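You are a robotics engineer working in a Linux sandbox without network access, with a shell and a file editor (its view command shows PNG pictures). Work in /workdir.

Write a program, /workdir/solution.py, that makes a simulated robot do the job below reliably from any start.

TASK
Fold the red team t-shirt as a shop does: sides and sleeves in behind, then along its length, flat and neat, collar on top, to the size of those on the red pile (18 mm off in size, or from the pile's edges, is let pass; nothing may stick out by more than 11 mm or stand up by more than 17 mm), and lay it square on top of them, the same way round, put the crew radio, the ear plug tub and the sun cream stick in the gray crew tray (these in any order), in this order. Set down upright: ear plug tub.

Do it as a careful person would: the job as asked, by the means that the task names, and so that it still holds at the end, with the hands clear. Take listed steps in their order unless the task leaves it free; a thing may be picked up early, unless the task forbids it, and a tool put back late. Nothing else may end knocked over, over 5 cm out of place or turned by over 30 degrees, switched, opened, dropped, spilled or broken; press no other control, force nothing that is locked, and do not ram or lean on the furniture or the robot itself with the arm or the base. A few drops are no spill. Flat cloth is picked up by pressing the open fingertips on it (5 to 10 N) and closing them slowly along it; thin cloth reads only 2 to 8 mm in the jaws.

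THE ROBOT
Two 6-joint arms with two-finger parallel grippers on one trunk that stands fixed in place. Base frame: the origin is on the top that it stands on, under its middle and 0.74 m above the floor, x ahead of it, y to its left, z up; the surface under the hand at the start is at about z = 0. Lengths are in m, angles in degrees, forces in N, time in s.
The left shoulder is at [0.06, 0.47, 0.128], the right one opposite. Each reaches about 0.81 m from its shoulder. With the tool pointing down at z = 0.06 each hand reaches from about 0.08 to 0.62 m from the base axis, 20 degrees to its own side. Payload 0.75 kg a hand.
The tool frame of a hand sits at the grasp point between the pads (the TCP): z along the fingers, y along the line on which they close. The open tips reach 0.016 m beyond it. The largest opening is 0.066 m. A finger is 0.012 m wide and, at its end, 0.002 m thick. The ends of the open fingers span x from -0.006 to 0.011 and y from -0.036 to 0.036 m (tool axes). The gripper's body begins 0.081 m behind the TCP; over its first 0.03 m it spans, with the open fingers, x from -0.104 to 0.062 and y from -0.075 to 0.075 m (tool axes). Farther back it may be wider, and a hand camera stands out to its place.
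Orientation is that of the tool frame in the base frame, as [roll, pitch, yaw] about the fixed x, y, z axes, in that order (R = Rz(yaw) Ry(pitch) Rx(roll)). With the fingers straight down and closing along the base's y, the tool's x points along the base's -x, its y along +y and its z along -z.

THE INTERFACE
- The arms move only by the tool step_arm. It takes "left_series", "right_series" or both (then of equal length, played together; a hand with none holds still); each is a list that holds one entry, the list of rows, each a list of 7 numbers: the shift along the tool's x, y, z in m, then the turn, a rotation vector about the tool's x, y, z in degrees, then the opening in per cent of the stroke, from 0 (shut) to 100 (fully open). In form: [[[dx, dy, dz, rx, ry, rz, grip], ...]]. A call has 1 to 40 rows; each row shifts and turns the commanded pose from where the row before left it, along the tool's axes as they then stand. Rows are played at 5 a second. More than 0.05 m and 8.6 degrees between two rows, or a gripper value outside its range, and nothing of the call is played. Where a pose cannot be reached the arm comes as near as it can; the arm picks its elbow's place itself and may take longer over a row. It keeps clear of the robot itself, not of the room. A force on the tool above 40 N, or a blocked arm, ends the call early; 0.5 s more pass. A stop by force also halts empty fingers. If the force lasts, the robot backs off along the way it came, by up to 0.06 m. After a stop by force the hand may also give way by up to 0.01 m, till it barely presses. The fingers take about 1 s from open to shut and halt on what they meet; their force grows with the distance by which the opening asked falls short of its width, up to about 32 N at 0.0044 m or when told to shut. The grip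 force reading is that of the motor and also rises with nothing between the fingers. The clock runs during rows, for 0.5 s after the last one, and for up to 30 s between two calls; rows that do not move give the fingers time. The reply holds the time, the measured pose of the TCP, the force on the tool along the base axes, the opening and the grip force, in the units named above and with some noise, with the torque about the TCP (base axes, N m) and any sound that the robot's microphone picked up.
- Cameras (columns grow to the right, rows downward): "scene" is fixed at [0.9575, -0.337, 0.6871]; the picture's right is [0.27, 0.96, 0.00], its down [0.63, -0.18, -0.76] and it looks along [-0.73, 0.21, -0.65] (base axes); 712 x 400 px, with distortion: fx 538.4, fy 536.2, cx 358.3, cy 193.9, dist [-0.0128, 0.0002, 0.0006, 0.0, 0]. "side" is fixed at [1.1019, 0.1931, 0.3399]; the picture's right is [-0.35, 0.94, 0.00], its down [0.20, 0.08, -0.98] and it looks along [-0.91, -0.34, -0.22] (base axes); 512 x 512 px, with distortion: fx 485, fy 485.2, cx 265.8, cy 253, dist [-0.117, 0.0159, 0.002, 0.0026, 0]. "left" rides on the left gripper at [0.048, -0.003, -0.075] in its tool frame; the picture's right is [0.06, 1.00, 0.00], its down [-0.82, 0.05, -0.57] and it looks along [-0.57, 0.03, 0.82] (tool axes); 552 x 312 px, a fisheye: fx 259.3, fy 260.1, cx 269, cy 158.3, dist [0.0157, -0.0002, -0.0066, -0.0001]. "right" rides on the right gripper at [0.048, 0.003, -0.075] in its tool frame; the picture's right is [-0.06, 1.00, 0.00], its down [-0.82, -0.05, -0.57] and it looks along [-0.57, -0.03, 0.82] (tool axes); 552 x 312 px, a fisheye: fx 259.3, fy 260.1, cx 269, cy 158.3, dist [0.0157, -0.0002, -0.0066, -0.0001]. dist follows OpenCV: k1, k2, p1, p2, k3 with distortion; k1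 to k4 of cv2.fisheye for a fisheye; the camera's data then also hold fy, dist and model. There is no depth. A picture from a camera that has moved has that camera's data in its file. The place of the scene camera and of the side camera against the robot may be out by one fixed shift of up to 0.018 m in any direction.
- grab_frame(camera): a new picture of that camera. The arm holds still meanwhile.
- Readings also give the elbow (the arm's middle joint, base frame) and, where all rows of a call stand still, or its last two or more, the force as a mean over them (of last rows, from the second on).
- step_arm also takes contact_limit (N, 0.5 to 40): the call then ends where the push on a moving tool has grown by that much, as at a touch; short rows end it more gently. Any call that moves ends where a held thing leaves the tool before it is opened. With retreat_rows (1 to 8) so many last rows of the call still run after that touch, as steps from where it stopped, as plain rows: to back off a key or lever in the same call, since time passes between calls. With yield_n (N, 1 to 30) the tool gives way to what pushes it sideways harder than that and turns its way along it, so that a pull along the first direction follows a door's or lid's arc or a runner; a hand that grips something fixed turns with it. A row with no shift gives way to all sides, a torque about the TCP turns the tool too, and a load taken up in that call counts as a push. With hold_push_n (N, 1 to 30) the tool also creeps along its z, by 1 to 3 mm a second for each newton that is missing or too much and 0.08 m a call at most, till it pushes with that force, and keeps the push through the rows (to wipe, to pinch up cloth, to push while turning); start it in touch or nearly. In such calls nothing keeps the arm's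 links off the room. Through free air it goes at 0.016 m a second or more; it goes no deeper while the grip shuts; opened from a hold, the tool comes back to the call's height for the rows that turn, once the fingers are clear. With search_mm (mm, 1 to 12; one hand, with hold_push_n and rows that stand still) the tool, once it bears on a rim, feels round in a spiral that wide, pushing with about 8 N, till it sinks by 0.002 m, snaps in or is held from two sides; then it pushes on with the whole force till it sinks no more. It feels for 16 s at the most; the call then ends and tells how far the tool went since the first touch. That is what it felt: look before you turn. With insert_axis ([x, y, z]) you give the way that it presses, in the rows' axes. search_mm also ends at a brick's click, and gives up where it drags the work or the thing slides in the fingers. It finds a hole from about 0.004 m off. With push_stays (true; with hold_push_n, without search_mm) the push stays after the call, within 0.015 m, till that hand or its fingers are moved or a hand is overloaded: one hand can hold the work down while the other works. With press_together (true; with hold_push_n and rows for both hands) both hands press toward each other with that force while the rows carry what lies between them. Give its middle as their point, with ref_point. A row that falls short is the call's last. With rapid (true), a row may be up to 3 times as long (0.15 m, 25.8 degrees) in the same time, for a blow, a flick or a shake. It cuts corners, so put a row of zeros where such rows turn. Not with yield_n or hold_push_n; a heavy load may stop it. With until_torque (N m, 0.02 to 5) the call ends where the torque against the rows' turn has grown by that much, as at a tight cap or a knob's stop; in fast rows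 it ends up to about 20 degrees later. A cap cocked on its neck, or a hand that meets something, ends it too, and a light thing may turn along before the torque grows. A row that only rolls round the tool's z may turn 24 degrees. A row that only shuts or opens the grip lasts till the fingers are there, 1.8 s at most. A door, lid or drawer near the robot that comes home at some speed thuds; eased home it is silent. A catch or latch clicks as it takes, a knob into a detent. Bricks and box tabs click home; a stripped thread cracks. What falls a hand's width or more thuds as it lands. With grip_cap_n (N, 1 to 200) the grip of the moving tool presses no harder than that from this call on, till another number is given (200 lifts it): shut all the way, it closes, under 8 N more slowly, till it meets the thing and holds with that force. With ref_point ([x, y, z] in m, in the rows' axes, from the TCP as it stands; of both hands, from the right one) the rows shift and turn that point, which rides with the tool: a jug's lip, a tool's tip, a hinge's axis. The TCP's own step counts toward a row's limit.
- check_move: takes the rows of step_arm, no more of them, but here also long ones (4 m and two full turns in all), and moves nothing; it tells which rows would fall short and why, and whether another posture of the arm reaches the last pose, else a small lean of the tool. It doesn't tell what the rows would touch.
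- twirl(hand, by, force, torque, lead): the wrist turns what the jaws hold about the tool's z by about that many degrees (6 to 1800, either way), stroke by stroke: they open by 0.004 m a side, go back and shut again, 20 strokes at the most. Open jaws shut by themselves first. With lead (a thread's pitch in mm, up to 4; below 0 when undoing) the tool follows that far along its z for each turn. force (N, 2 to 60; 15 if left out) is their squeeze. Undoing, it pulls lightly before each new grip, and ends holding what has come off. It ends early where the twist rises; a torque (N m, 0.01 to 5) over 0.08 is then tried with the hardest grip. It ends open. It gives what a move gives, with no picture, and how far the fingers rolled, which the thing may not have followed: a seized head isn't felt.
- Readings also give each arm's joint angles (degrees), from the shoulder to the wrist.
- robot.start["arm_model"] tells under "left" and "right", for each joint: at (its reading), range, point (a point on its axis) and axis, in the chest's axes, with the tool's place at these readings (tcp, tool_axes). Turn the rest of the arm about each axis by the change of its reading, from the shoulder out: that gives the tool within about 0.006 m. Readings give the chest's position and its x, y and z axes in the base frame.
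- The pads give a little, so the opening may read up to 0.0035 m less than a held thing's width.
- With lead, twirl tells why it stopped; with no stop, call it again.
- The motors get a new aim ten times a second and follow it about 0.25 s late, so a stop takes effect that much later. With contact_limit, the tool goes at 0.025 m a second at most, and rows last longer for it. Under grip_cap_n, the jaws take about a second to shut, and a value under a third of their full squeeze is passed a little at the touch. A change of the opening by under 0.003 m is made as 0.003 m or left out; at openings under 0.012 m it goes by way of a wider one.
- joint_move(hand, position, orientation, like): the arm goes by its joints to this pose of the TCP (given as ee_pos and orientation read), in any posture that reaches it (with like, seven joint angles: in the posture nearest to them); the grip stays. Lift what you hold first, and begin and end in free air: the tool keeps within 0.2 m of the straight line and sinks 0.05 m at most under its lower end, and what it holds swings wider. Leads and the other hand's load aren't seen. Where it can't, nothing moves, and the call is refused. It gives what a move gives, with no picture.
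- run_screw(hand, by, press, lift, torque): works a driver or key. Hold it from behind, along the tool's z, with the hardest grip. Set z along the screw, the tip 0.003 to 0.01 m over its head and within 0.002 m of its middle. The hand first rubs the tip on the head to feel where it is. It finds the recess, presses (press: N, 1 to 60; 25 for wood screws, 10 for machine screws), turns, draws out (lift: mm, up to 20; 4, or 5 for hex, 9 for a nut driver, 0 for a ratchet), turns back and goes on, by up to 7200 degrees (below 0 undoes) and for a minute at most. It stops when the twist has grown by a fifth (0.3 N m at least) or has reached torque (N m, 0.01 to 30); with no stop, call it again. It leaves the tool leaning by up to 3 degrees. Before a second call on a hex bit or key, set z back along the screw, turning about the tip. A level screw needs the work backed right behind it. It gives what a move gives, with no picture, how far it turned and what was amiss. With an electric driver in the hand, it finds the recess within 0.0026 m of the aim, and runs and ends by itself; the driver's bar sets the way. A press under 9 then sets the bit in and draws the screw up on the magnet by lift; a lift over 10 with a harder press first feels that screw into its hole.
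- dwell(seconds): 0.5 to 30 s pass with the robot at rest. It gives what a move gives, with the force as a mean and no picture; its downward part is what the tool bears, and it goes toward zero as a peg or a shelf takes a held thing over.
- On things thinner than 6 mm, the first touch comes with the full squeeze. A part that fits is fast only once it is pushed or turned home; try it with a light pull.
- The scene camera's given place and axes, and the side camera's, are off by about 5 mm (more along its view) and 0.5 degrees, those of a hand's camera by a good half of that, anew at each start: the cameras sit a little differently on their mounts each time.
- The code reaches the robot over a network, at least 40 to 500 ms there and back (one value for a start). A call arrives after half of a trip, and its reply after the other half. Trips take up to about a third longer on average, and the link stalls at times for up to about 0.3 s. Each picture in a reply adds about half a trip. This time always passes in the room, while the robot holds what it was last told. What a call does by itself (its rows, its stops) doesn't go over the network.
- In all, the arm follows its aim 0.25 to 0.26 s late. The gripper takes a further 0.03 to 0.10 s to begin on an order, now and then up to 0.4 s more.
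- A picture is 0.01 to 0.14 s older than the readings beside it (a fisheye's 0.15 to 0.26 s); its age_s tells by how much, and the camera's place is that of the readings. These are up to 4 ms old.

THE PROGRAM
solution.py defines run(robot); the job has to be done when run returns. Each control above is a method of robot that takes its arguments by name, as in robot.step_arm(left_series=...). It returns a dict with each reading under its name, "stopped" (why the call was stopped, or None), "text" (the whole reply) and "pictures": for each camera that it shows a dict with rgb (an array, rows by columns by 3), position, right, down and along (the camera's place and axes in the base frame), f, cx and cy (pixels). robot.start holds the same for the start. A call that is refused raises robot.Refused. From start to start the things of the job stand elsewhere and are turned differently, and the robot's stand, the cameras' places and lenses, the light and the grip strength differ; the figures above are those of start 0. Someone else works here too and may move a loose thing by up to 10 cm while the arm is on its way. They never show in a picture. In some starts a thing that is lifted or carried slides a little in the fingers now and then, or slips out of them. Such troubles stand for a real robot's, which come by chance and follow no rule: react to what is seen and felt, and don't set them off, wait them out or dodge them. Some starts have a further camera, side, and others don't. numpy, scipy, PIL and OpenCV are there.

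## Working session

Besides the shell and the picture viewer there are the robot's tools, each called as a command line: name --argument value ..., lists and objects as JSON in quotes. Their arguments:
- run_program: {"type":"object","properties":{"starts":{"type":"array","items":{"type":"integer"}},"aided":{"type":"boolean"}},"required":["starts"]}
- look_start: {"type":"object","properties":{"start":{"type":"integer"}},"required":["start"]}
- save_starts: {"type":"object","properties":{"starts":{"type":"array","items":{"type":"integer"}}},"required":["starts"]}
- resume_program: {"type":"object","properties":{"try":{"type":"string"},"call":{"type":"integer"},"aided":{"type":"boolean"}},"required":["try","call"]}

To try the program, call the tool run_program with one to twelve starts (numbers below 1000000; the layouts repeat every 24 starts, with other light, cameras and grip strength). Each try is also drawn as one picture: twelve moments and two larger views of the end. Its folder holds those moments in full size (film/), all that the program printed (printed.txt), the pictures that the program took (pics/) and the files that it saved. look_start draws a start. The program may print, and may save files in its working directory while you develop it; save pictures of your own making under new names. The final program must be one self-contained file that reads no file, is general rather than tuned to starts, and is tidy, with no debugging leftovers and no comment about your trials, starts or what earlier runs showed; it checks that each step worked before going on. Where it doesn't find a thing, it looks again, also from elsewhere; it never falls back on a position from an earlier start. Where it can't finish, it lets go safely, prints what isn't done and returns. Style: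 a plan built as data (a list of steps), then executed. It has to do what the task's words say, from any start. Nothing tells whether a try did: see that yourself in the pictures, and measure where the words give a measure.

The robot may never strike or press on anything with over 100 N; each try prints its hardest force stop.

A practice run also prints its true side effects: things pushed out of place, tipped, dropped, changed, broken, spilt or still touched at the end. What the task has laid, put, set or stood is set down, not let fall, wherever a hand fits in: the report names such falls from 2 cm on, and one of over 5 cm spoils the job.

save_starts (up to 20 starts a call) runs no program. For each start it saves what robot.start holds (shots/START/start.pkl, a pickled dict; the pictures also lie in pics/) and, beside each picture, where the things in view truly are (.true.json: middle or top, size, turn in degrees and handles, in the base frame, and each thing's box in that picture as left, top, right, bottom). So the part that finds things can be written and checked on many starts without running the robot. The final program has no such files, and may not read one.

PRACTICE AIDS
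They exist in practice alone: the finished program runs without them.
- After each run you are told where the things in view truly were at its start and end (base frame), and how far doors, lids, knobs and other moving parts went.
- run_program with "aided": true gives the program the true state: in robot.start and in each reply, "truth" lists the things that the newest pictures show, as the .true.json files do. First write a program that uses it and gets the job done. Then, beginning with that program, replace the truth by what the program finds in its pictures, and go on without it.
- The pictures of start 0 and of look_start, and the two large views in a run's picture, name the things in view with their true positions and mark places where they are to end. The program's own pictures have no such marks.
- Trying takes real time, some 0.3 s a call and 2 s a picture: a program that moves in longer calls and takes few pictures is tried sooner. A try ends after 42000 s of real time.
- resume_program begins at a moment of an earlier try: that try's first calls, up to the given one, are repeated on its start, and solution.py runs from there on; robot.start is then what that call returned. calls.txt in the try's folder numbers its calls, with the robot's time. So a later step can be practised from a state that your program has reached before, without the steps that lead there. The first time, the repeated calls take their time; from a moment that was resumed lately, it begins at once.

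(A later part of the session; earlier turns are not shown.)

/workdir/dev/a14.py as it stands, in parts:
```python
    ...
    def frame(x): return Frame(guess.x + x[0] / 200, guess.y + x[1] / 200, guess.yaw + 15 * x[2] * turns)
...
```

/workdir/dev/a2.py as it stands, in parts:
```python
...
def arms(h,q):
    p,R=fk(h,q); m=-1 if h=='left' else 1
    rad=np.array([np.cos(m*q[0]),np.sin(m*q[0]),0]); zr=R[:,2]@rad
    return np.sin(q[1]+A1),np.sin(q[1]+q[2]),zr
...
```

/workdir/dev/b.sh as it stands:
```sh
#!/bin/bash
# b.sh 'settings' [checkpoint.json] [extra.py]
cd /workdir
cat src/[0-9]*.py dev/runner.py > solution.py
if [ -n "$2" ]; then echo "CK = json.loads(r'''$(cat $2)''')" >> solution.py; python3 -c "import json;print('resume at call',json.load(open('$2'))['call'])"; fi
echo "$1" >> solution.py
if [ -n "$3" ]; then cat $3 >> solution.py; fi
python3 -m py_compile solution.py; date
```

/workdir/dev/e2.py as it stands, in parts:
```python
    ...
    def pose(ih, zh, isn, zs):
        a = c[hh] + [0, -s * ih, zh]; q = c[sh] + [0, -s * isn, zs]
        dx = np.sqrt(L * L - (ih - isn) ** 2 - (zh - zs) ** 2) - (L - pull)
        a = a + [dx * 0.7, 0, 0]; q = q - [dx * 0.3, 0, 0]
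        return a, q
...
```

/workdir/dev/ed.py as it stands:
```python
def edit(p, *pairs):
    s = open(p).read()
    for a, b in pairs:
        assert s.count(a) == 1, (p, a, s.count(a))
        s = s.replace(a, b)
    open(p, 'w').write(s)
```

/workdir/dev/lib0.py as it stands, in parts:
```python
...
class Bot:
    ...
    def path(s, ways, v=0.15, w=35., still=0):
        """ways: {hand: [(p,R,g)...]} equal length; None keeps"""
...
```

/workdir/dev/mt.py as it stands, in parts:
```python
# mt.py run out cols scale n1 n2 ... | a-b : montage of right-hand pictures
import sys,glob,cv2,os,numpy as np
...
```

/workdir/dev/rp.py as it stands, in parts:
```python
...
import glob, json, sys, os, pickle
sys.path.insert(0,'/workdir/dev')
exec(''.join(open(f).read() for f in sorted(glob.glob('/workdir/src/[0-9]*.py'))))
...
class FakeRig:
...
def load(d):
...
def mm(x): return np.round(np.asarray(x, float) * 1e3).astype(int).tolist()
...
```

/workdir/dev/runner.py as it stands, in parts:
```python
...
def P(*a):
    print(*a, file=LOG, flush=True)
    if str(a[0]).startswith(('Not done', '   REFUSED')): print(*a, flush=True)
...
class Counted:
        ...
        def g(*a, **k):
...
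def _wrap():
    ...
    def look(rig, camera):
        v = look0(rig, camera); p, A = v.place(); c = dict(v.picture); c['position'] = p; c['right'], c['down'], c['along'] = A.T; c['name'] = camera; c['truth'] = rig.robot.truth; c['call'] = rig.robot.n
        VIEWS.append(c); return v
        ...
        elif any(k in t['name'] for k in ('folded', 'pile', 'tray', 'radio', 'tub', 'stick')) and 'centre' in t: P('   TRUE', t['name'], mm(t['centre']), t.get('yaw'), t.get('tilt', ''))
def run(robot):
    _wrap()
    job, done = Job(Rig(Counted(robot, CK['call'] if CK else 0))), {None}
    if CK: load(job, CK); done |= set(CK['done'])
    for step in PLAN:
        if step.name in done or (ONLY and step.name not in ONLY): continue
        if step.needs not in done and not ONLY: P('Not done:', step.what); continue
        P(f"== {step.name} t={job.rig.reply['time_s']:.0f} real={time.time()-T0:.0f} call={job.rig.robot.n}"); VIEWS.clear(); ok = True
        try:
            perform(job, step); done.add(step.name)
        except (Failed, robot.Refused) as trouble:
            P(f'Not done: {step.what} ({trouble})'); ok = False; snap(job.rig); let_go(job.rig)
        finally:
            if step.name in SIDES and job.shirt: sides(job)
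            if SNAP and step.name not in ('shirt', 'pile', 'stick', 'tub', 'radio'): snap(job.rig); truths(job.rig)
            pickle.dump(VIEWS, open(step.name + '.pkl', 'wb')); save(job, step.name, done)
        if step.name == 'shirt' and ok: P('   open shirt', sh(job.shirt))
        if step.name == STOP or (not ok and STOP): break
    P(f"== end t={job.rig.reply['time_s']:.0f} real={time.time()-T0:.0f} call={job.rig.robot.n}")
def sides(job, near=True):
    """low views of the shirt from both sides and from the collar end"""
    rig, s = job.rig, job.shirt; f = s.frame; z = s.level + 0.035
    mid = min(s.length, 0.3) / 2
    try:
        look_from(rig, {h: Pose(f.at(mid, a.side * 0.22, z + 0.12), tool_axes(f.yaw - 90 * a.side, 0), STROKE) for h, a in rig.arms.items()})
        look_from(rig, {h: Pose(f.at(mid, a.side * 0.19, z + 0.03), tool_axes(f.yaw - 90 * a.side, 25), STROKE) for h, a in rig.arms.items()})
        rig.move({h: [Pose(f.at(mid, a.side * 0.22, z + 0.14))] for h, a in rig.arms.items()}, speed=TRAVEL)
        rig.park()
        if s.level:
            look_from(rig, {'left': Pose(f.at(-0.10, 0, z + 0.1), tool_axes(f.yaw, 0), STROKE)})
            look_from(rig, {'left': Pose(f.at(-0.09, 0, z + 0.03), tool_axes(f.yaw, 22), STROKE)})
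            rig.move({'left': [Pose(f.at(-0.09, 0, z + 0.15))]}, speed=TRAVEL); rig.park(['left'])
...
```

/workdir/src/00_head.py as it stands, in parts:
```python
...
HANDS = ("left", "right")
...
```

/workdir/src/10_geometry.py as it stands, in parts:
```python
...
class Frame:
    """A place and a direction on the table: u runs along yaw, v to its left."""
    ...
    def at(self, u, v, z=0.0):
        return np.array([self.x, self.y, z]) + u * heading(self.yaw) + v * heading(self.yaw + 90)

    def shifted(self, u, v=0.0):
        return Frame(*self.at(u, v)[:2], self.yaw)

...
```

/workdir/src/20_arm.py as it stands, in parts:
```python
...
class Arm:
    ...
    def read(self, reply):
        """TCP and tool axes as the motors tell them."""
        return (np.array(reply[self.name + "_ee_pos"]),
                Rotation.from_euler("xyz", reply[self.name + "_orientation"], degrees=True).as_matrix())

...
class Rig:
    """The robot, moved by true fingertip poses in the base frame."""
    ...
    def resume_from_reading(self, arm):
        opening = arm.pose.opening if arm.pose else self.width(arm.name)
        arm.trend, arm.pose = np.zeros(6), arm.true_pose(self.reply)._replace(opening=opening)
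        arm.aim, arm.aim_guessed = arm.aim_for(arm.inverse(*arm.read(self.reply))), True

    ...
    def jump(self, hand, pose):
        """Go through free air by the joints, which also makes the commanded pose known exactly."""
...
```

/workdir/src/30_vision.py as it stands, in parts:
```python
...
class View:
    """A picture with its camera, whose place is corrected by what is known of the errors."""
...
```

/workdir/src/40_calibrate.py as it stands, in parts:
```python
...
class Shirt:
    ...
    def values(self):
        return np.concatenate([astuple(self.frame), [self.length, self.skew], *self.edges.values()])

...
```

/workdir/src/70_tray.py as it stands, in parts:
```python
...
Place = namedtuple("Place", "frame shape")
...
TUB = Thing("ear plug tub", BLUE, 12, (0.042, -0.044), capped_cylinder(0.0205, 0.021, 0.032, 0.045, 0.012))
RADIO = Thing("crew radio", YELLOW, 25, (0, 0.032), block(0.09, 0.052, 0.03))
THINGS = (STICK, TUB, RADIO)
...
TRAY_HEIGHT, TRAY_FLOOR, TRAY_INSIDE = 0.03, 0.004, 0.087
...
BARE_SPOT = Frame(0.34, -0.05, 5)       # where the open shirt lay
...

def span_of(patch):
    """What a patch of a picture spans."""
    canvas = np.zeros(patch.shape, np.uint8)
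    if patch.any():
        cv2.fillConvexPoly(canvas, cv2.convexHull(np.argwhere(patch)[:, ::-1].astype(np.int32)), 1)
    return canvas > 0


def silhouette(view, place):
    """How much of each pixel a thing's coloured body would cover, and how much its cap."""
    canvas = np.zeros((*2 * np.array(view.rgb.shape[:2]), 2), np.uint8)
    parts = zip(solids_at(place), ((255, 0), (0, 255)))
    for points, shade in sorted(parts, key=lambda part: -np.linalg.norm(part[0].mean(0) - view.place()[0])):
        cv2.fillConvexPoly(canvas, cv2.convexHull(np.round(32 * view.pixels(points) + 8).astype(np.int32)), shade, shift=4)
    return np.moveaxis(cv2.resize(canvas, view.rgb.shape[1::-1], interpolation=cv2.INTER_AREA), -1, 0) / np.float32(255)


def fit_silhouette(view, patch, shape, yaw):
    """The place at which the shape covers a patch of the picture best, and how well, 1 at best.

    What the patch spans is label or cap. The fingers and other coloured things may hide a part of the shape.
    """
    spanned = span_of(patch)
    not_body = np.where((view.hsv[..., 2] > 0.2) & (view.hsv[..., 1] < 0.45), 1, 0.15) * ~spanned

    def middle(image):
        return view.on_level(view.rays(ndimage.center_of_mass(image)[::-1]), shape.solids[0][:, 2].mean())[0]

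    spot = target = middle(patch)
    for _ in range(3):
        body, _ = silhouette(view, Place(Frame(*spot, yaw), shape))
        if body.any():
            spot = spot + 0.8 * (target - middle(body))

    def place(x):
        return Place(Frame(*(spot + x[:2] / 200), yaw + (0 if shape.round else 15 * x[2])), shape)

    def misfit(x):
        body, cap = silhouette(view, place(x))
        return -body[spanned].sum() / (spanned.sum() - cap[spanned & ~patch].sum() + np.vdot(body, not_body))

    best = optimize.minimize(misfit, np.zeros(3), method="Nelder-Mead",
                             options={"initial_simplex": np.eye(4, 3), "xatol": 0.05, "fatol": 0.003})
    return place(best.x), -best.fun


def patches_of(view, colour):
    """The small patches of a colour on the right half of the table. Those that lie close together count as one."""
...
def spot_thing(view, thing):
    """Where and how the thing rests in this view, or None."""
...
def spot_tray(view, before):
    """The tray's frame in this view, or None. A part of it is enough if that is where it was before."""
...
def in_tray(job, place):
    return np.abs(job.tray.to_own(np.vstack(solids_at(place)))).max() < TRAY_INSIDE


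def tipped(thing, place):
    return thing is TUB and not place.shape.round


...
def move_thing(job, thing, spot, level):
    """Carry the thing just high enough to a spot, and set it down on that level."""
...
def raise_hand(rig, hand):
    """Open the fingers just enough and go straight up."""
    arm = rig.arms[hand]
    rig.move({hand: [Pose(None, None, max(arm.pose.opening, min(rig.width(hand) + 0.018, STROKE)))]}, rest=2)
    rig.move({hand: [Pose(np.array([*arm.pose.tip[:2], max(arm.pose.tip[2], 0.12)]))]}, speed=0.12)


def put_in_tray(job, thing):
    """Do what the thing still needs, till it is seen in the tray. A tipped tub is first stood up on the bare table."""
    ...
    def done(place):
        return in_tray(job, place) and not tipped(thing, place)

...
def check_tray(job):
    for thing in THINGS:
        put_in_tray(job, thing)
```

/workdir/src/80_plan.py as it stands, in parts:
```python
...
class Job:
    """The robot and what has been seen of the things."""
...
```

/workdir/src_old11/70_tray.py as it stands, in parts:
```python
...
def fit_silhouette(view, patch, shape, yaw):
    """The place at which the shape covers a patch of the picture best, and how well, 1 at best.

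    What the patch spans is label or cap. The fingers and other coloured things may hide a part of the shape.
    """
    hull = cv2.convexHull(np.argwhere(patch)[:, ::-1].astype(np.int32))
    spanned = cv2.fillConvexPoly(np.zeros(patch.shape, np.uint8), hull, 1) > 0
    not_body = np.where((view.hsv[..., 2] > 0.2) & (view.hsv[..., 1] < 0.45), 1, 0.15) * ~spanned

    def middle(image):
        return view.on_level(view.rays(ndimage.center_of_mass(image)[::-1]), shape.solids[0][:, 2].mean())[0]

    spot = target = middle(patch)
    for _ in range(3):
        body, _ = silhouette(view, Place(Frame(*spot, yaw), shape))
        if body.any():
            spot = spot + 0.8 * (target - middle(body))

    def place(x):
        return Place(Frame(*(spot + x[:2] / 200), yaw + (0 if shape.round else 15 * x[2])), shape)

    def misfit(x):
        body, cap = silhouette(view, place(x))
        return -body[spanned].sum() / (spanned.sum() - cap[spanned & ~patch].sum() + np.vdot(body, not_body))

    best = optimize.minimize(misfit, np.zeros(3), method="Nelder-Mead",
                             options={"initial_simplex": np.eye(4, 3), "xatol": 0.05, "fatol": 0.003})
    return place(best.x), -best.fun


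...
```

```bash
cd /workdir && export OMP_NUM_THREADS=1 && cat > /tmp/e.py <<'EOF'
import sys; sys.path.insert(0,'/workdir/dev')
from ed import edit
s=open('/workdir/src/70_tray.py').read()
edit('/workdir/src/70_tray.py',
(s[s.index('def span_of('):s.index('def silhouette(')],''),
('''    spanned = span_of(patch)
''','''    hull = cv2.convexHull(np.argwhere(patch)[:, ::-1].astype(np.int32))
    spanned = cv2.fillConvexPoly(np.zeros(patch.shape, np.uint8), hull, 1) > 0
'''),
('''        return in_tray(job, place) and not tipped(thing, place)''','''        return place and in_tray(job, place) and not tipped(thing, place)'''),
)
EOF
python3 /tmp/e.py; cat > dev/sc.py <<'EOF'
# spot things in start scene pictures
import sys; sys.path.insert(0,'/workdir/dev')
from rp import *
from multiprocessing import Pool
def f(n):
    st=pickle.load(open(f'/workdir/shots/{n}/start.pkl','rb')); rig=FakeRig(); v=View(rig,'scene',st['pictures']['scene'])
    tr=json.load(open(glob.glob(f'/workdir/shots/{n}/pics/*scene.true.json')[0])); tr=tr if isinstance(tr,list) else tr.get('things',tr)
    o=f'{n}:'
    for th in THINGS:
        p=spot_thing(v,th); t=[t for t in tr if th.name in t['name']]
        o+=f" | {len(patches_of(v,th.colour))} "+(f"{mm(p.frame.at(0,0)[:2]-t[0]['centre'][:2]) if t else 'hid?'} s{[s is p.shape for s in th.shapes].index(True)}" if p else ('None' if t else 'hidden'))
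    T=spot_tray(v,None); t=[t for t in tr if 'tray' in t['name'] and 'centre' in t]
    return o+f" | tray {mm(T.at(0,0)[:2]-t[0]['centre'][:2]) if T else None}"
with Pool(6) as p: print('\n'.join(p.map(f,range(24))))
EOF
nproc; python3 dev/sc.py
```

```text
1
0: | 1 [-2, 0] s0 | 0 None | 1 [20, 4] s0 | tray [5, 1]
1: | 1 [4, 6] s0 | 1 [4, 6] s0 | 1 [15, 6] s0 | tray None
2: | 1 [6, 8] s0 | 1 [7, 13] s0 | 1 [21, 10] s0 | tray None
3: | 1 [10, -20] s0 | 0 None | 1 [28, -13] s0 | tray None
4: | 1 [-14, -13] s1 | 0 None | 1 [20, -7] s0 | tray None
5: | 0 None | 0 None | 1 [21, 6] s0 | tray [12, 3]
6: | 1 [-17, -2] s0 | 0 None | 1 [7, -1] s0 | tray [-2, 6]
7: | 1 [-23, 1] s0 | 0 None | 1 [4, 5] s0 | tray [-17, 6]
8: | 1 [-3, -20] s0 | 1 [1, -17] s0 | 1 [14, -16] s0 | tray None
9: | 1 [-25, -13] s0 | 0 None | 1 [-5, -8] s0 | tray None
10: | 1 [-30, -10] s0 | 0 None | 1 [-11, -2] s0 | tray None
11: | 1 [14, -11] s1 | 0 None | 1 [21, -17] s0 | tray None
12: | 1 [1, -35] s0 | 0 None | 1 [20, -23] s0 | tray None
13: | 1 [-9, -44] s0 | 1 [-10, -37] s0 | 1 [3, -30] s0 | tray None
14: | 1 [-1, -13] s0 | 1 [-1, -13] s0 | 1 [14, -13] s0 | tray None
15: | 1 [-16, -12] s0 | 0 None | 1 [4, -12] s0 | tray None
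16: | 1 [-23, 4] s0 | 0 None | 1 [0, 4] s0 | tray None
17: | 1 [13, 11] s0 | 1 [12, 13] s0 | 1 [27, 9] s0 | tray None
18: | 1 [12, -11] s0 | 1 [9, -12] s0 | 1 [22, -7] s0 | tray None
19: | 1 [-14, -11] s0 | 0 None | 1 [4, 0] s0 | tray None
20: | 1 [17, -31] s1 | 1 [-2, 19] s1 | 1 [23, -30] s0 | tray None
21: | 1 [3, -20] s0 | 1 None | 1 [22, -4] s0 | tray None
22: | 1 [-2, 6] s0 | 1 None | 1 [12, 11] s0 | tray None
23: | 1 [5, -13] s0 | 1 [5, -13] s0 | 1 [21, -15] s0 | tray [-20, -9]
```

```bash
cd /workdir && export OMP_NUM_THREADS=1 && cat > /tmp/m.py <<'EOF'
import sys; sys.path.insert(0,'/workdir/dev')
from rp import *
out={}
for st,n,close,th in ((291,259,262,RADIO),(299,231,234,TUB)):
    rig,views=load(f'/workdir/runs/125_start{st}'); v=[v for v in views if v.n==n][0]; c=[v for v in views if v.n==close][0]
    pl={t.name:astuple(spot_thing(c if t is th else v,t).frame) for t in THINGS}
    out[st]=dict(cal=[rig.scene_errors.tolist()]+[rig.arms[h].errors.tolist() for h in HANDS],tray=astuple(spot_tray(v,None)),places=pl)
open('/workdir/dev/x_t2.py','w').write('ST=json.loads(r"""'+json.dumps(out)+'""")\n'+'''
def run(robot):
    _wrap(); g = globals()
    st = '291' if 410 < robot.start['time_s'] < 430 else '299'; S = ST[st]
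    rig = Rig(Counted(robot, 0)); job = Job(rig); rig.scene_errors = np.array(S['cal'][0])
    for h, e in zip(HANDS, S['cal'][1:]):
        a = rig.arms[h]; a.errors = np.array(e); rig.resume_from_reading(a)
    a = rig.arms['right']; job.tray = Frame(*S['tray'])
    job.places = {t.name: Place(Frame(*S['places'][t.name]), t.shapes[0]) for t in THINGS}
    def tr(tag):
        rig.look('scene'); P('  ##', tag, [(t['name'][-5:], mm(t['centre']), t['yaw'], t.get('tilt')) for t in rig.robot.merged.values() if any(k in t['name'] for k in ('stick', 'tub', 'radio'))])
    r0, c0 = g['raise_hand'], g['check_hold']
    def r(rig, hand): r0(rig, hand); tr('raised')
    def c(job, thing): rig.look('right'); tr('hold'); c0(job, thing)
    g['raise_hand'], g['check_hold'] = r, c
    try:
        try:
            if st == '291' and robot.start['time_s'] < 416:
                move_thing(job, RADIO, job.tray.shifted(*RADIO.slot), TRAY_FLOOR)
            elif st == '299' and robot.start['time_s'] < 400:
                a.pose = a.pose._replace(opening=0); t0, l0 = g['take'], g['lift']; g['take'] = g['lift'] = lambda *a: None
                try: move_thing(job, TUB, job.tray.shifted(*TUB.slot), TRAY_FLOOR)
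                finally: g['take'], g['lift'] = t0, l0
            elif st == '299':
                job.places[TUB.name] = Place(BARE_SPOT, TUB.shapes[1])
        except Failed as e: P('trouble', e)
        raise_hand(rig, 'right'); rig.jump('right', a.rest_pose)
        P('== TUB'); put_in_tray(job, TUB); P('== RADIO'); put_in_tray(job, RADIO); P('== CHECK'); check_tray(job); tr('end')
    except Failed as e: P('Not done', e)
    pickle.dump(VIEWS, open('v.pkl', 'wb'))
''')
print(out[291]['places'],out[299]['places'])
EOF
python3 /tmp/m.py && dev/b.sh "" "" dev/x_t2.py
```

```text
{'sun cream stick': (np.float64(0.29227012931533713), np.float64(-0.34504394642982955), 0), 'ear plug tub': (np.float64(0.37889597024309823), np.float64(-0.3420404286845413), 0), 'crew radio': (np.float64(0.5189106383622414), np.float64(-0.22082466232638237), np.float64(175.1134320786516))} {'sun cream stick': (np.float64(0.28983722433648434), np.float64(-0.3468163374958842), 0), 'ear plug tub': (np.float64(0.5307619513913462), np.float64(-0.28947331665231957), 0), 'crew radio': (np.float64(0.5406368322778194), np.float64(-0.22092181102886158), np.float64(2.6688023938340706))}
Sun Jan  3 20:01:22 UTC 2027
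```

resume_program --try "125_start291" --call 225 --aided true

```text
start 291: the program ran to its end; ended at 456 s after 40 calls; force stops 0; side effects: none; picture: runs/126_start291/film.png
truly, at the start (base frame, m): red team t-shirt middle [0.321, 0.1, 0.002], its own corners (two of the hem, then the upper outer ends) [[0.581, -0.082, 0.002], [0.581, 0.282, 0.003], [0.194, 0.374, 0.003], [0.194, -0.174, 0.003]], the middle of its top edge [0.097, 0.1, 0.002], 100% lying open; crew radio middle [0.499, -0.222, 0.015], turned 85.0 degrees; gray crew tray top [0.335, -0.3, 0.004], turned 90.0 degrees; ear plug tub middle [0.527, -0.3, 0.023], turned 117.0 degrees; sun cream stick middle [0.49, -0.369, 0.035], turned 118.0 degrees; folded team t-shirt middle [0.407, 0.472, 0.031], turned 89.0 degrees; folded team t-shirt middle [0.41, 0.47, 0.01], turned 86.0 degrees; gray crew tray middle [0.335, -0.3, 0.015], turned 90.0 degrees
truly, at the end (base frame, m): red team t-shirt middle [0.413, 0.478, 0.053], its own corners (two of the hem, then the upper outer ends) [[0.286, 0.452, 0.051], [0.285, 0.528, 0.05], [0.378, 0.415, 0.056], [0.374, 0.521, 0.05]], the middle of its top edge [0.302, 0.488, 0.048], 27% lying open; crew radio middle [0.319, -0.267, 0.019], turned 90.0 degrees; gray crew tray top [0.335, -0.3, 0.004], turned 90.0 degrees; ear plug tub middle [0.373, -0.343, 0.027], turned 106.0 degrees; sun cream stick middle [0.288, -0.347, 0.039], turned 128.0 degrees; gray crew tray middle [0.335, -0.3, 0.015], turned 90.0 degrees; folded team t-shirt middle [0.408, 0.473, 0.031], turned 91.0 degrees; folded team t-shirt middle [0.404, 0.473, 0.01], turned 89.0 degrees
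```

resume_program --try "125_start299" --call 204 --aided true

```text
start 299: the program ran to its end; ended at 558 s after 122 calls; force stops 0; side effects: none; picture: runs/127_start299/film.png
truly, at the start (base frame, m): red team t-shirt middle [0.321, 0.1, 0.002], its own corners (two of the hem, then the upper outer ends) [[0.581, -0.082, 0.002], [0.581, 0.282, 0.003], [0.194, 0.374, 0.003], [0.194, -0.174, 0.003]], the middle of its top edge [0.097, 0.1, 0.002], 100% lying open; crew radio middle [0.523, -0.219, 0.015], turned 91.0 degrees; gray crew tray top [0.335, -0.3, 0.004], turned 90.0 degrees; ear plug tub middle [0.53, -0.288, 0.023], turned 92.0 degrees; sun cream stick middle [0.504, -0.351, 0.035], turned 94.0 degrees; gray crew tray middle [0.335, -0.3, 0.015], turned 90.0 degrees
truly, at the end (base frame, m): red team t-shirt middle [0.432, 0.504, 0.052], its own corners (two of the hem, then the upper outer ends) [[0.313, 0.442, 0.052], [0.3, 0.522, 0.054], [0.394, 0.441, 0.058], [0.393, 0.567, 0.051]], the middle of its top edge [0.319, 0.509, 0.049], 27% lying open; crew radio middle [0.319, -0.266, 0.019], turned 90.0 degrees; gray crew tray top [0.336, -0.3, 0.004], turned 90.0 degrees; ear plug tub middle [0.376, -0.342, 0.027], turned 27.0 degrees; sun cream stick middle [0.291, -0.346, 0.039], turned 99.0 degrees; gray crew tray middle [0.336, -0.3, 0.015], turned 90.0 degrees; folded team t-shirt middle [0.417, 0.498, 0.031], turned 96.0 degrees; folded team t-shirt middle [0.413, 0.493, 0.01], turned 95.0 degrees
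```

```bash
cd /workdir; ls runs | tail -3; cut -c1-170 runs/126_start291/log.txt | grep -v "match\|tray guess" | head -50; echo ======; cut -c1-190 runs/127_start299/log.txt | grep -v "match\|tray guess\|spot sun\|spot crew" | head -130
```

```text
125_start299
126_start291
127_start299
   take #1 t=417.6 r [520, -221, 33] e[-1, 0, -8] F[3, 1, 3] w65.5
   spot crew radio (568,-315,107.4) [view 0]
trouble it is no longer under the hand
   raise_hand #3 t=420.1 r [519, -221, 32] e[-2, 0, -9] F[1, 1, 2] w65.5
  ## raised [('radio', [520, -293, 15], 85.0, 0), ('g tub', [373, -343, 27], 106.0, 0), ('stick', [288, -347, 39], 128.0, 0)]
== TUB
   spot sun cream stick (292,-345,0.0) [view 2]
   spot ear plug tub (379,-342,0.0) [view 2]
   spot crew radio (543,-292,-4.2) [view 2]
== RADIO
   spot sun cream stick (293,-345,0.0) [view 3]
   spot ear plug tub (379,-342,0.0) [view 3]
   spot crew radio (544,-292,-3.6) [view 3]
   spot crew radio (540,-292,-4.8) [view 4]
   take #14 t=433.6 r [541, -295, 41] e[-1, -3, 0] F[-1, -2, 2] w65.5
   spot crew radio (539,-292,175.3) [view 5]
   take #16 t=435.6 r [543, -295, 7] e[1, -2, 2] F[1, 1, 2] w65.5
   run #17 t=437.4 r [543, -295, 5] e[1, -2, 0] F[4, 1, 7] w51.5
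  ## hold [('radio', [520, -293, 15], 85.0, 0), ('g tub', [373, -343, 27], 106.0, 0), ('stick', [288, -347, 39], 128.0, 0)]
   lift #21 t=439.0 r [541, -294, 48] e[0, -1, -3] F[1, 0, -5] w51.5
  ## hold [('radio', [519, -293, 59], 86.0, 1), ('g tub', [373, -343, 27], 106.0, 0), ('stick', [288, -347, 39], 128.0, 0)]
   move_thing #25 t=442.1 r [341, -267, 50] e[-1, -1, -1] F[6, 5, -2] w51.5
  ## hold [('radio', [318, -268, 60], 90.0, 0), ('g tub', [373, -343, 27], 106.0, 0), ('stick', [288, -347, 39], 128.0, 0)]
   move_thing #28 t=444.6 r [342, -266, 9] e[0, 0, 2] F[2, 2, 10] w51.5
   raise_hand #29 t=446.0 r [342, -266, 8] e[0, 0, 1] F[0, 1, 2] w66.1
  ## raised [('radio', [319, -267, 19], 90.0, 0), ('g tub', [373, -343, 27], 106.0, 0), ('stick', [288, -347, 39], 128.0, 0)]
   spot sun cream stick (293,-345,0.0) [view 15]
   spot ear plug tub (379,-341,0.0) [view 15]
   spot crew radio (340,-264,-0.2) [view 15]
== CHECK
   spot sun cream stick (293,-345,0.0) [view 16]
   spot ear plug tub (379,-342,0.0) [view 16]
   spot crew radio (340,-263,179.8) [view 16]
   spot sun cream stick (292,-345,0.0) [view 17]
   spot ear plug tub (379,-342,0.0) [view 17]
   spot crew radio (339,-263,-0.5) [view 17]
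   spot sun cream stick (293,-345,0.0) [view 18]
   spot ear plug tub (379,-342,0.0) [view 18]
   spot crew radio (340,-264,179.4) [view 18]
  ## end [('radio', [319, -267, 19], 90.0, 0), ('g tub', [373, -343, 27], 106.0, 0), ('stick', [288, -347, 39], 128.0, 0)]
======
   move_thing #1 t=399.8 r [382, -345, 65] e[3, 0, 7] F[7, 2, -1] w40.6
  ## hold [('radio', [523, -219, 15], 91.0, 0), ('g tub', [399, -342, 56], 59.0, 66), ('stick', [290, -346, 39], 98.0, 0)]
   move_thing #4 t=402.5 r [382, -343, 24] e[2, 2, 10] F[-4, -1, 12] w40.6
   raise_hand #5 t=404.0 r [381, -343, 20] e[2, 2, 6] F[-2, 0, 2] w58.7
  ## raised [('radio', [523, -219, 15], 91.0, 0), ('g tub', [401, -340, 25], 90.0, 90), ('stick', [291, -346, 39], 99.0, 0)]
== TUB
   spot ear plug tub (403,-340,191.6) LYING [view 3]
   spot ear plug tub (403,-342,178.6) LYING [view 4]
   take #14 t=415.9 r [404, -343, 57] e[-1, -1, 1] F[0, 0, 3] w65.6
   spot ear plug tub (402,-343,179.2) LYING [view 5]
   take #16 t=418.8 r [405, -342, 6] e[0, 0, 1] F[1, 0, 3] w65.6
   run #17 t=421.9 r [405, -343, 4] e[0, -1, -1] F[3, 1, 5] w37.7
  ## hold [('radio', [523, -219, 15], 91.0, 0), ('g tub', [401, -340, 25], 90.0, 90), ('stick', [291, -346, 39], 99.0, 0)]
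   lift #21 t=424.6 r [405, -343, 51] e[0, -1, 0] F[2, 1, -6] w37.7
  ## hold [('radio', [523, -219, 15], 91.0, 0), ('g tub', [401, -340, 72], 90.0, 90), ('stick', [291, -346, 39], 99.0, 0)]
   move_thing #25 t=428.9 r [340, -51, 50] e[-2, -1, -1] F[-6, -8, -1] w37.7
  ## hold [('radio', [523, -219, 15], 91.0, 0), ('g tub', [335, -48, 71], 96.0, 90), ('stick', [291, -346, 39], 99.0, 0)]
   move_thing #28 t=431.6 r [342, -49, 3] e[0, 1, 0] F[1, 1, 3] w37.7
   raise_hand #29 t=433.1 r [341, -50, 2] e[-1, 0, -1] F[-1, -1, 2] w55.8
  ## raised [('radio', [523, -219, 15], 91.0, 0), ('g tub', [340, -47, 21], 95.0, 90), ('stick', [291, -346, 39], 99.0, 0)]
   spot ear plug tub None [view 15]
   spot ear plug tub (344,-58,260.5) LYING [view 16]
   spot ear plug tub (341,-49,184.5) LYING [view 17]
   take #39 t=451.1 r [354, -48, 57] e[0, 0, 1] F[1, 0, 2] w65.6
   spot ear plug tub (334,-48,184.9) LYING [view 18]
   take #41 t=453.7 r [354, -48, 11] e[0, -1, 1] F[0, 0, 3] w65.6
   run #42 t=456.9 r [353, -48, 8] e[0, 0, -2] F[0, 0, 2] w40.5
  ## hold [('radio', [523, -219, 15], 91.0, 0), ('g tub', [340, -46, 21], 96.0, 90), ('stick', [291, -346, 39], 99.0, 0)]
   stand_up #45 t=461.4 r [330, -50, 32] e[-1, -1, -1] F[-11, -11, 0] w40.5
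  ## hold [('radio', [523, -219, 15], 91.0, 0), ('g tub', [340, -47, 42], 37.0, 3), ('stick', [291, -346, 39], 99.0, 0)]
   stand_up #48 t=463.7 r [331, -49, 13] e[1, 0, 4] F[3, 4, 7] w40.5
   raise_hand #49 t=465.2 r [332, -49, 10] e[1, 0, 1] F[-3, -2, 1] w58.5
  ## raised [('radio', [523, -219, 15], 91.0, 0), ('g tub', [341, -46, 23], 37.0, 0), ('stick', [291, -346, 39], 99.0, 0)]
   spot ear plug tub None [view 24]
   spot ear plug tub None [view 25]
   spot ear plug tub None [view 26]
   spot ear plug tub None [view 27]
   spot ear plug tub None [view 28]
   spot ear plug tub None [view 29]
   spot ear plug tub None [view 30]
   spot ear plug tub (343,-47,0.0) [view 31]
   spot ear plug tub (343,-48,0.0) [view 32]
   take #71 t=499.1 r [346, -48, 61] e[1, -1, 2] F[2, 2, 3] w66.0
   spot ear plug tub (343,-47,0.0) [view 33]
   take #73 t=501.1 r [346, -48, 13] e[1, -1, 1] F[1, 2, 3] w66.0
   run #74 t=504.2 r [346, -50, 10] e[1, -2, -2] F[-1, -2, 3] w41.0
  ## hold [('radio', [523, -219, 15], 91.0, 0), ('g tub', [341, -47, 23], 37.0, 0), ('stick', [291, -346, 39], 99.0, 0)]
   lift #78 t=506.4 r [346, -48, 58] e[1, 0, 0] F[0, 0, -4] w41.0
  ## hold [('radio', [523, -219, 15], 91.0, 0), ('g tub', [342, -45, 71], 37.0, 0), ('stick', [291, -346, 39], 99.0, 0)]
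   move_thing #82 t=510.8 r [379, -344, 57] e[0, 1, -1] F[7, 3, -1] w41.0
  ## hold [('radio', [523, -219, 15], 91.0, 0), ('g tub', [376, -341, 70], 27.0, 0), ('stick', [291, -346, 39], 99.0, 0)]
   move_thing #85 t=513.5 r [379, -345, 14] e[0, 0, 0] F[0, 0, 6] w41.0
   raise_hand #86 t=515.0 r [379, -346, 12] e[0, 0, -2] F[-2, -1, 1] w58.8
  ## raised [('radio', [523, -219, 15], 91.0, 0), ('g tub', [376, -342, 27], 27.0, 0), ('stick', [291, -346, 39], 99.0, 0)]
   spot ear plug tub (377,-343,0.0) [view 43]
== RADIO
   spot ear plug tub (377,-344,0.0) [view 44]
   take #96 t=529.7 r [541, -223, 42] e[0, -1, 1] F[2, 1, 3] w66.0
   take #98 t=531.9 r [541, -223, 7] e[1, -1, 2] F[2, 1, 2] w66.0
   run #99 t=533.8 r [541, -223, 6] e[0, -2, 1] F[7, 3, 9] w51.5
  ## hold [('radio', [523, -220, 15], 91.0, 0), ('g tub', [376, -342, 27], 27.0, 0), ('stick', [291, -346, 39], 99.0, 0)]
   lift #103 t=535.9 r [541, -223, 49] e[0, -2, -2] F[1, 1, -6] w51.5
  ## hold [('radio', [523, -220, 59], 90.0, 0), ('g tub', [376, -342, 27], 27.0, 0), ('stick', [291, -346, 39], 99.0, 0)]
   move_thing #107 t=539.5 r [336, -270, 51] e[-1, -1, 0] F[6, 4, -2] w51.5
  ## hold [('radio', [319, -267, 61], 90.0, 0), ('g tub', [376, -342, 27], 27.0, 0), ('stick', [291, -346, 39], 99.0, 0)]
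   move_thing #110 t=542.3 r [337, -269, 9] e[-1, 0, 2] F[-1, -1, 16] w51.5
   raise_hand #111 t=543.8 r [337, -269, 6] e[-1, 0, -1] F[1, 2, 3] w66.0
  ## raised [('radio', [319, -266, 19], 90.0, 0), ('g tub', [376, -342, 27], 27.0, 0), ('stick', [291, -346, 39], 99.0, 0)]
   spot ear plug tub (377,-343,0.0) [view 56]
== CHECK
   spot ear plug tub (377,-343,0.0) [view 57]
   spot ear plug tub (378,-344,0.0) [view 58]
   spot ear plug tub (377,-343,0.0) [view 59]
  ## end [('radio', [319, -266, 19], 90.0, 0), ('g tub', [376, -342, 27], 27.0, 0), ('stick', [291, -346, 39], 99.0, 0)]
```

```bash
cd /workdir && sed -i 's/^def run(robot):/run0 = run\ndef run(robot):\n    if robot.start["time_s"] < 1: return run0(robot)/' dev/x_t2.py && dev/b.sh "ONLY=('shirt','stick','tub','radio','tray'); SNAP=False" "" dev/x_t2.py
```

```text
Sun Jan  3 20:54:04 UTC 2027
```

resume_program --try "125_start291" --call 231 --aided true

```text
start 291: the program ran to its end; ended at 467 s after 38 calls; force stops 0; side effects: none; picture: runs/128_start291/film.png
truly, at the start (base frame, m): red team t-shirt middle [0.321, 0.1, 0.002], its own corners (two of the hem, then the upper outer ends) [[0.581, -0.082, 0.002], [0.581, 0.282, 0.003], [0.194, 0.374, 0.003], [0.194, -0.174, 0.003]], the middle of its top edge [0.097, 0.1, 0.002], 100% lying open; crew radio middle [0.499, -0.222, 0.015], turned 85.0 degrees; gray crew tray top [0.335, -0.3, 0.004], turned 90.0 degrees; ear plug tub middle [0.527, -0.3, 0.023], turned 117.0 degrees; sun cream stick middle [0.49, -0.369, 0.035], turned 118.0 degrees; folded team t-shirt middle [0.407, 0.472, 0.031], turned 89.0 degrees; folded team t-shirt middle [0.41, 0.47, 0.01], turned 86.0 degrees; gray crew tray middle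 [0.335, -0.3, 0.015], turned 90.0 degrees
truly, at the end (base frame, m): red team t-shirt middle [0.413, 0.478, 0.053], its own corners (two of the hem, then the upper outer ends) [[0.286, 0.452, 0.051], [0.285, 0.528, 0.05], [0.378, 0.415, 0.056], [0.374, 0.521, 0.05]], the middle of its top edge [0.302, 0.488, 0.048], 27% lying open; crew radio middle [0.318, -0.266, 0.03], turned -8.0 degrees; gray crew tray top [0.335, -0.3, 0.004], turned 90.0 degrees; ear plug tub middle [0.373, -0.343, 0.027], turned 106.0 degrees; sun cream stick middle [0.288, -0.347, 0.039], turned 128.0 degrees; gray crew tray middle [0.335, -0.3, 0.015], turned 90.0 degrees; folded team t-shirt middle [0.408, 0.473, 0.031], turned 91.0 degrees; folded team t-shirt middle [0.404, 0.473, 0.01], turned 89.0 degrees
```

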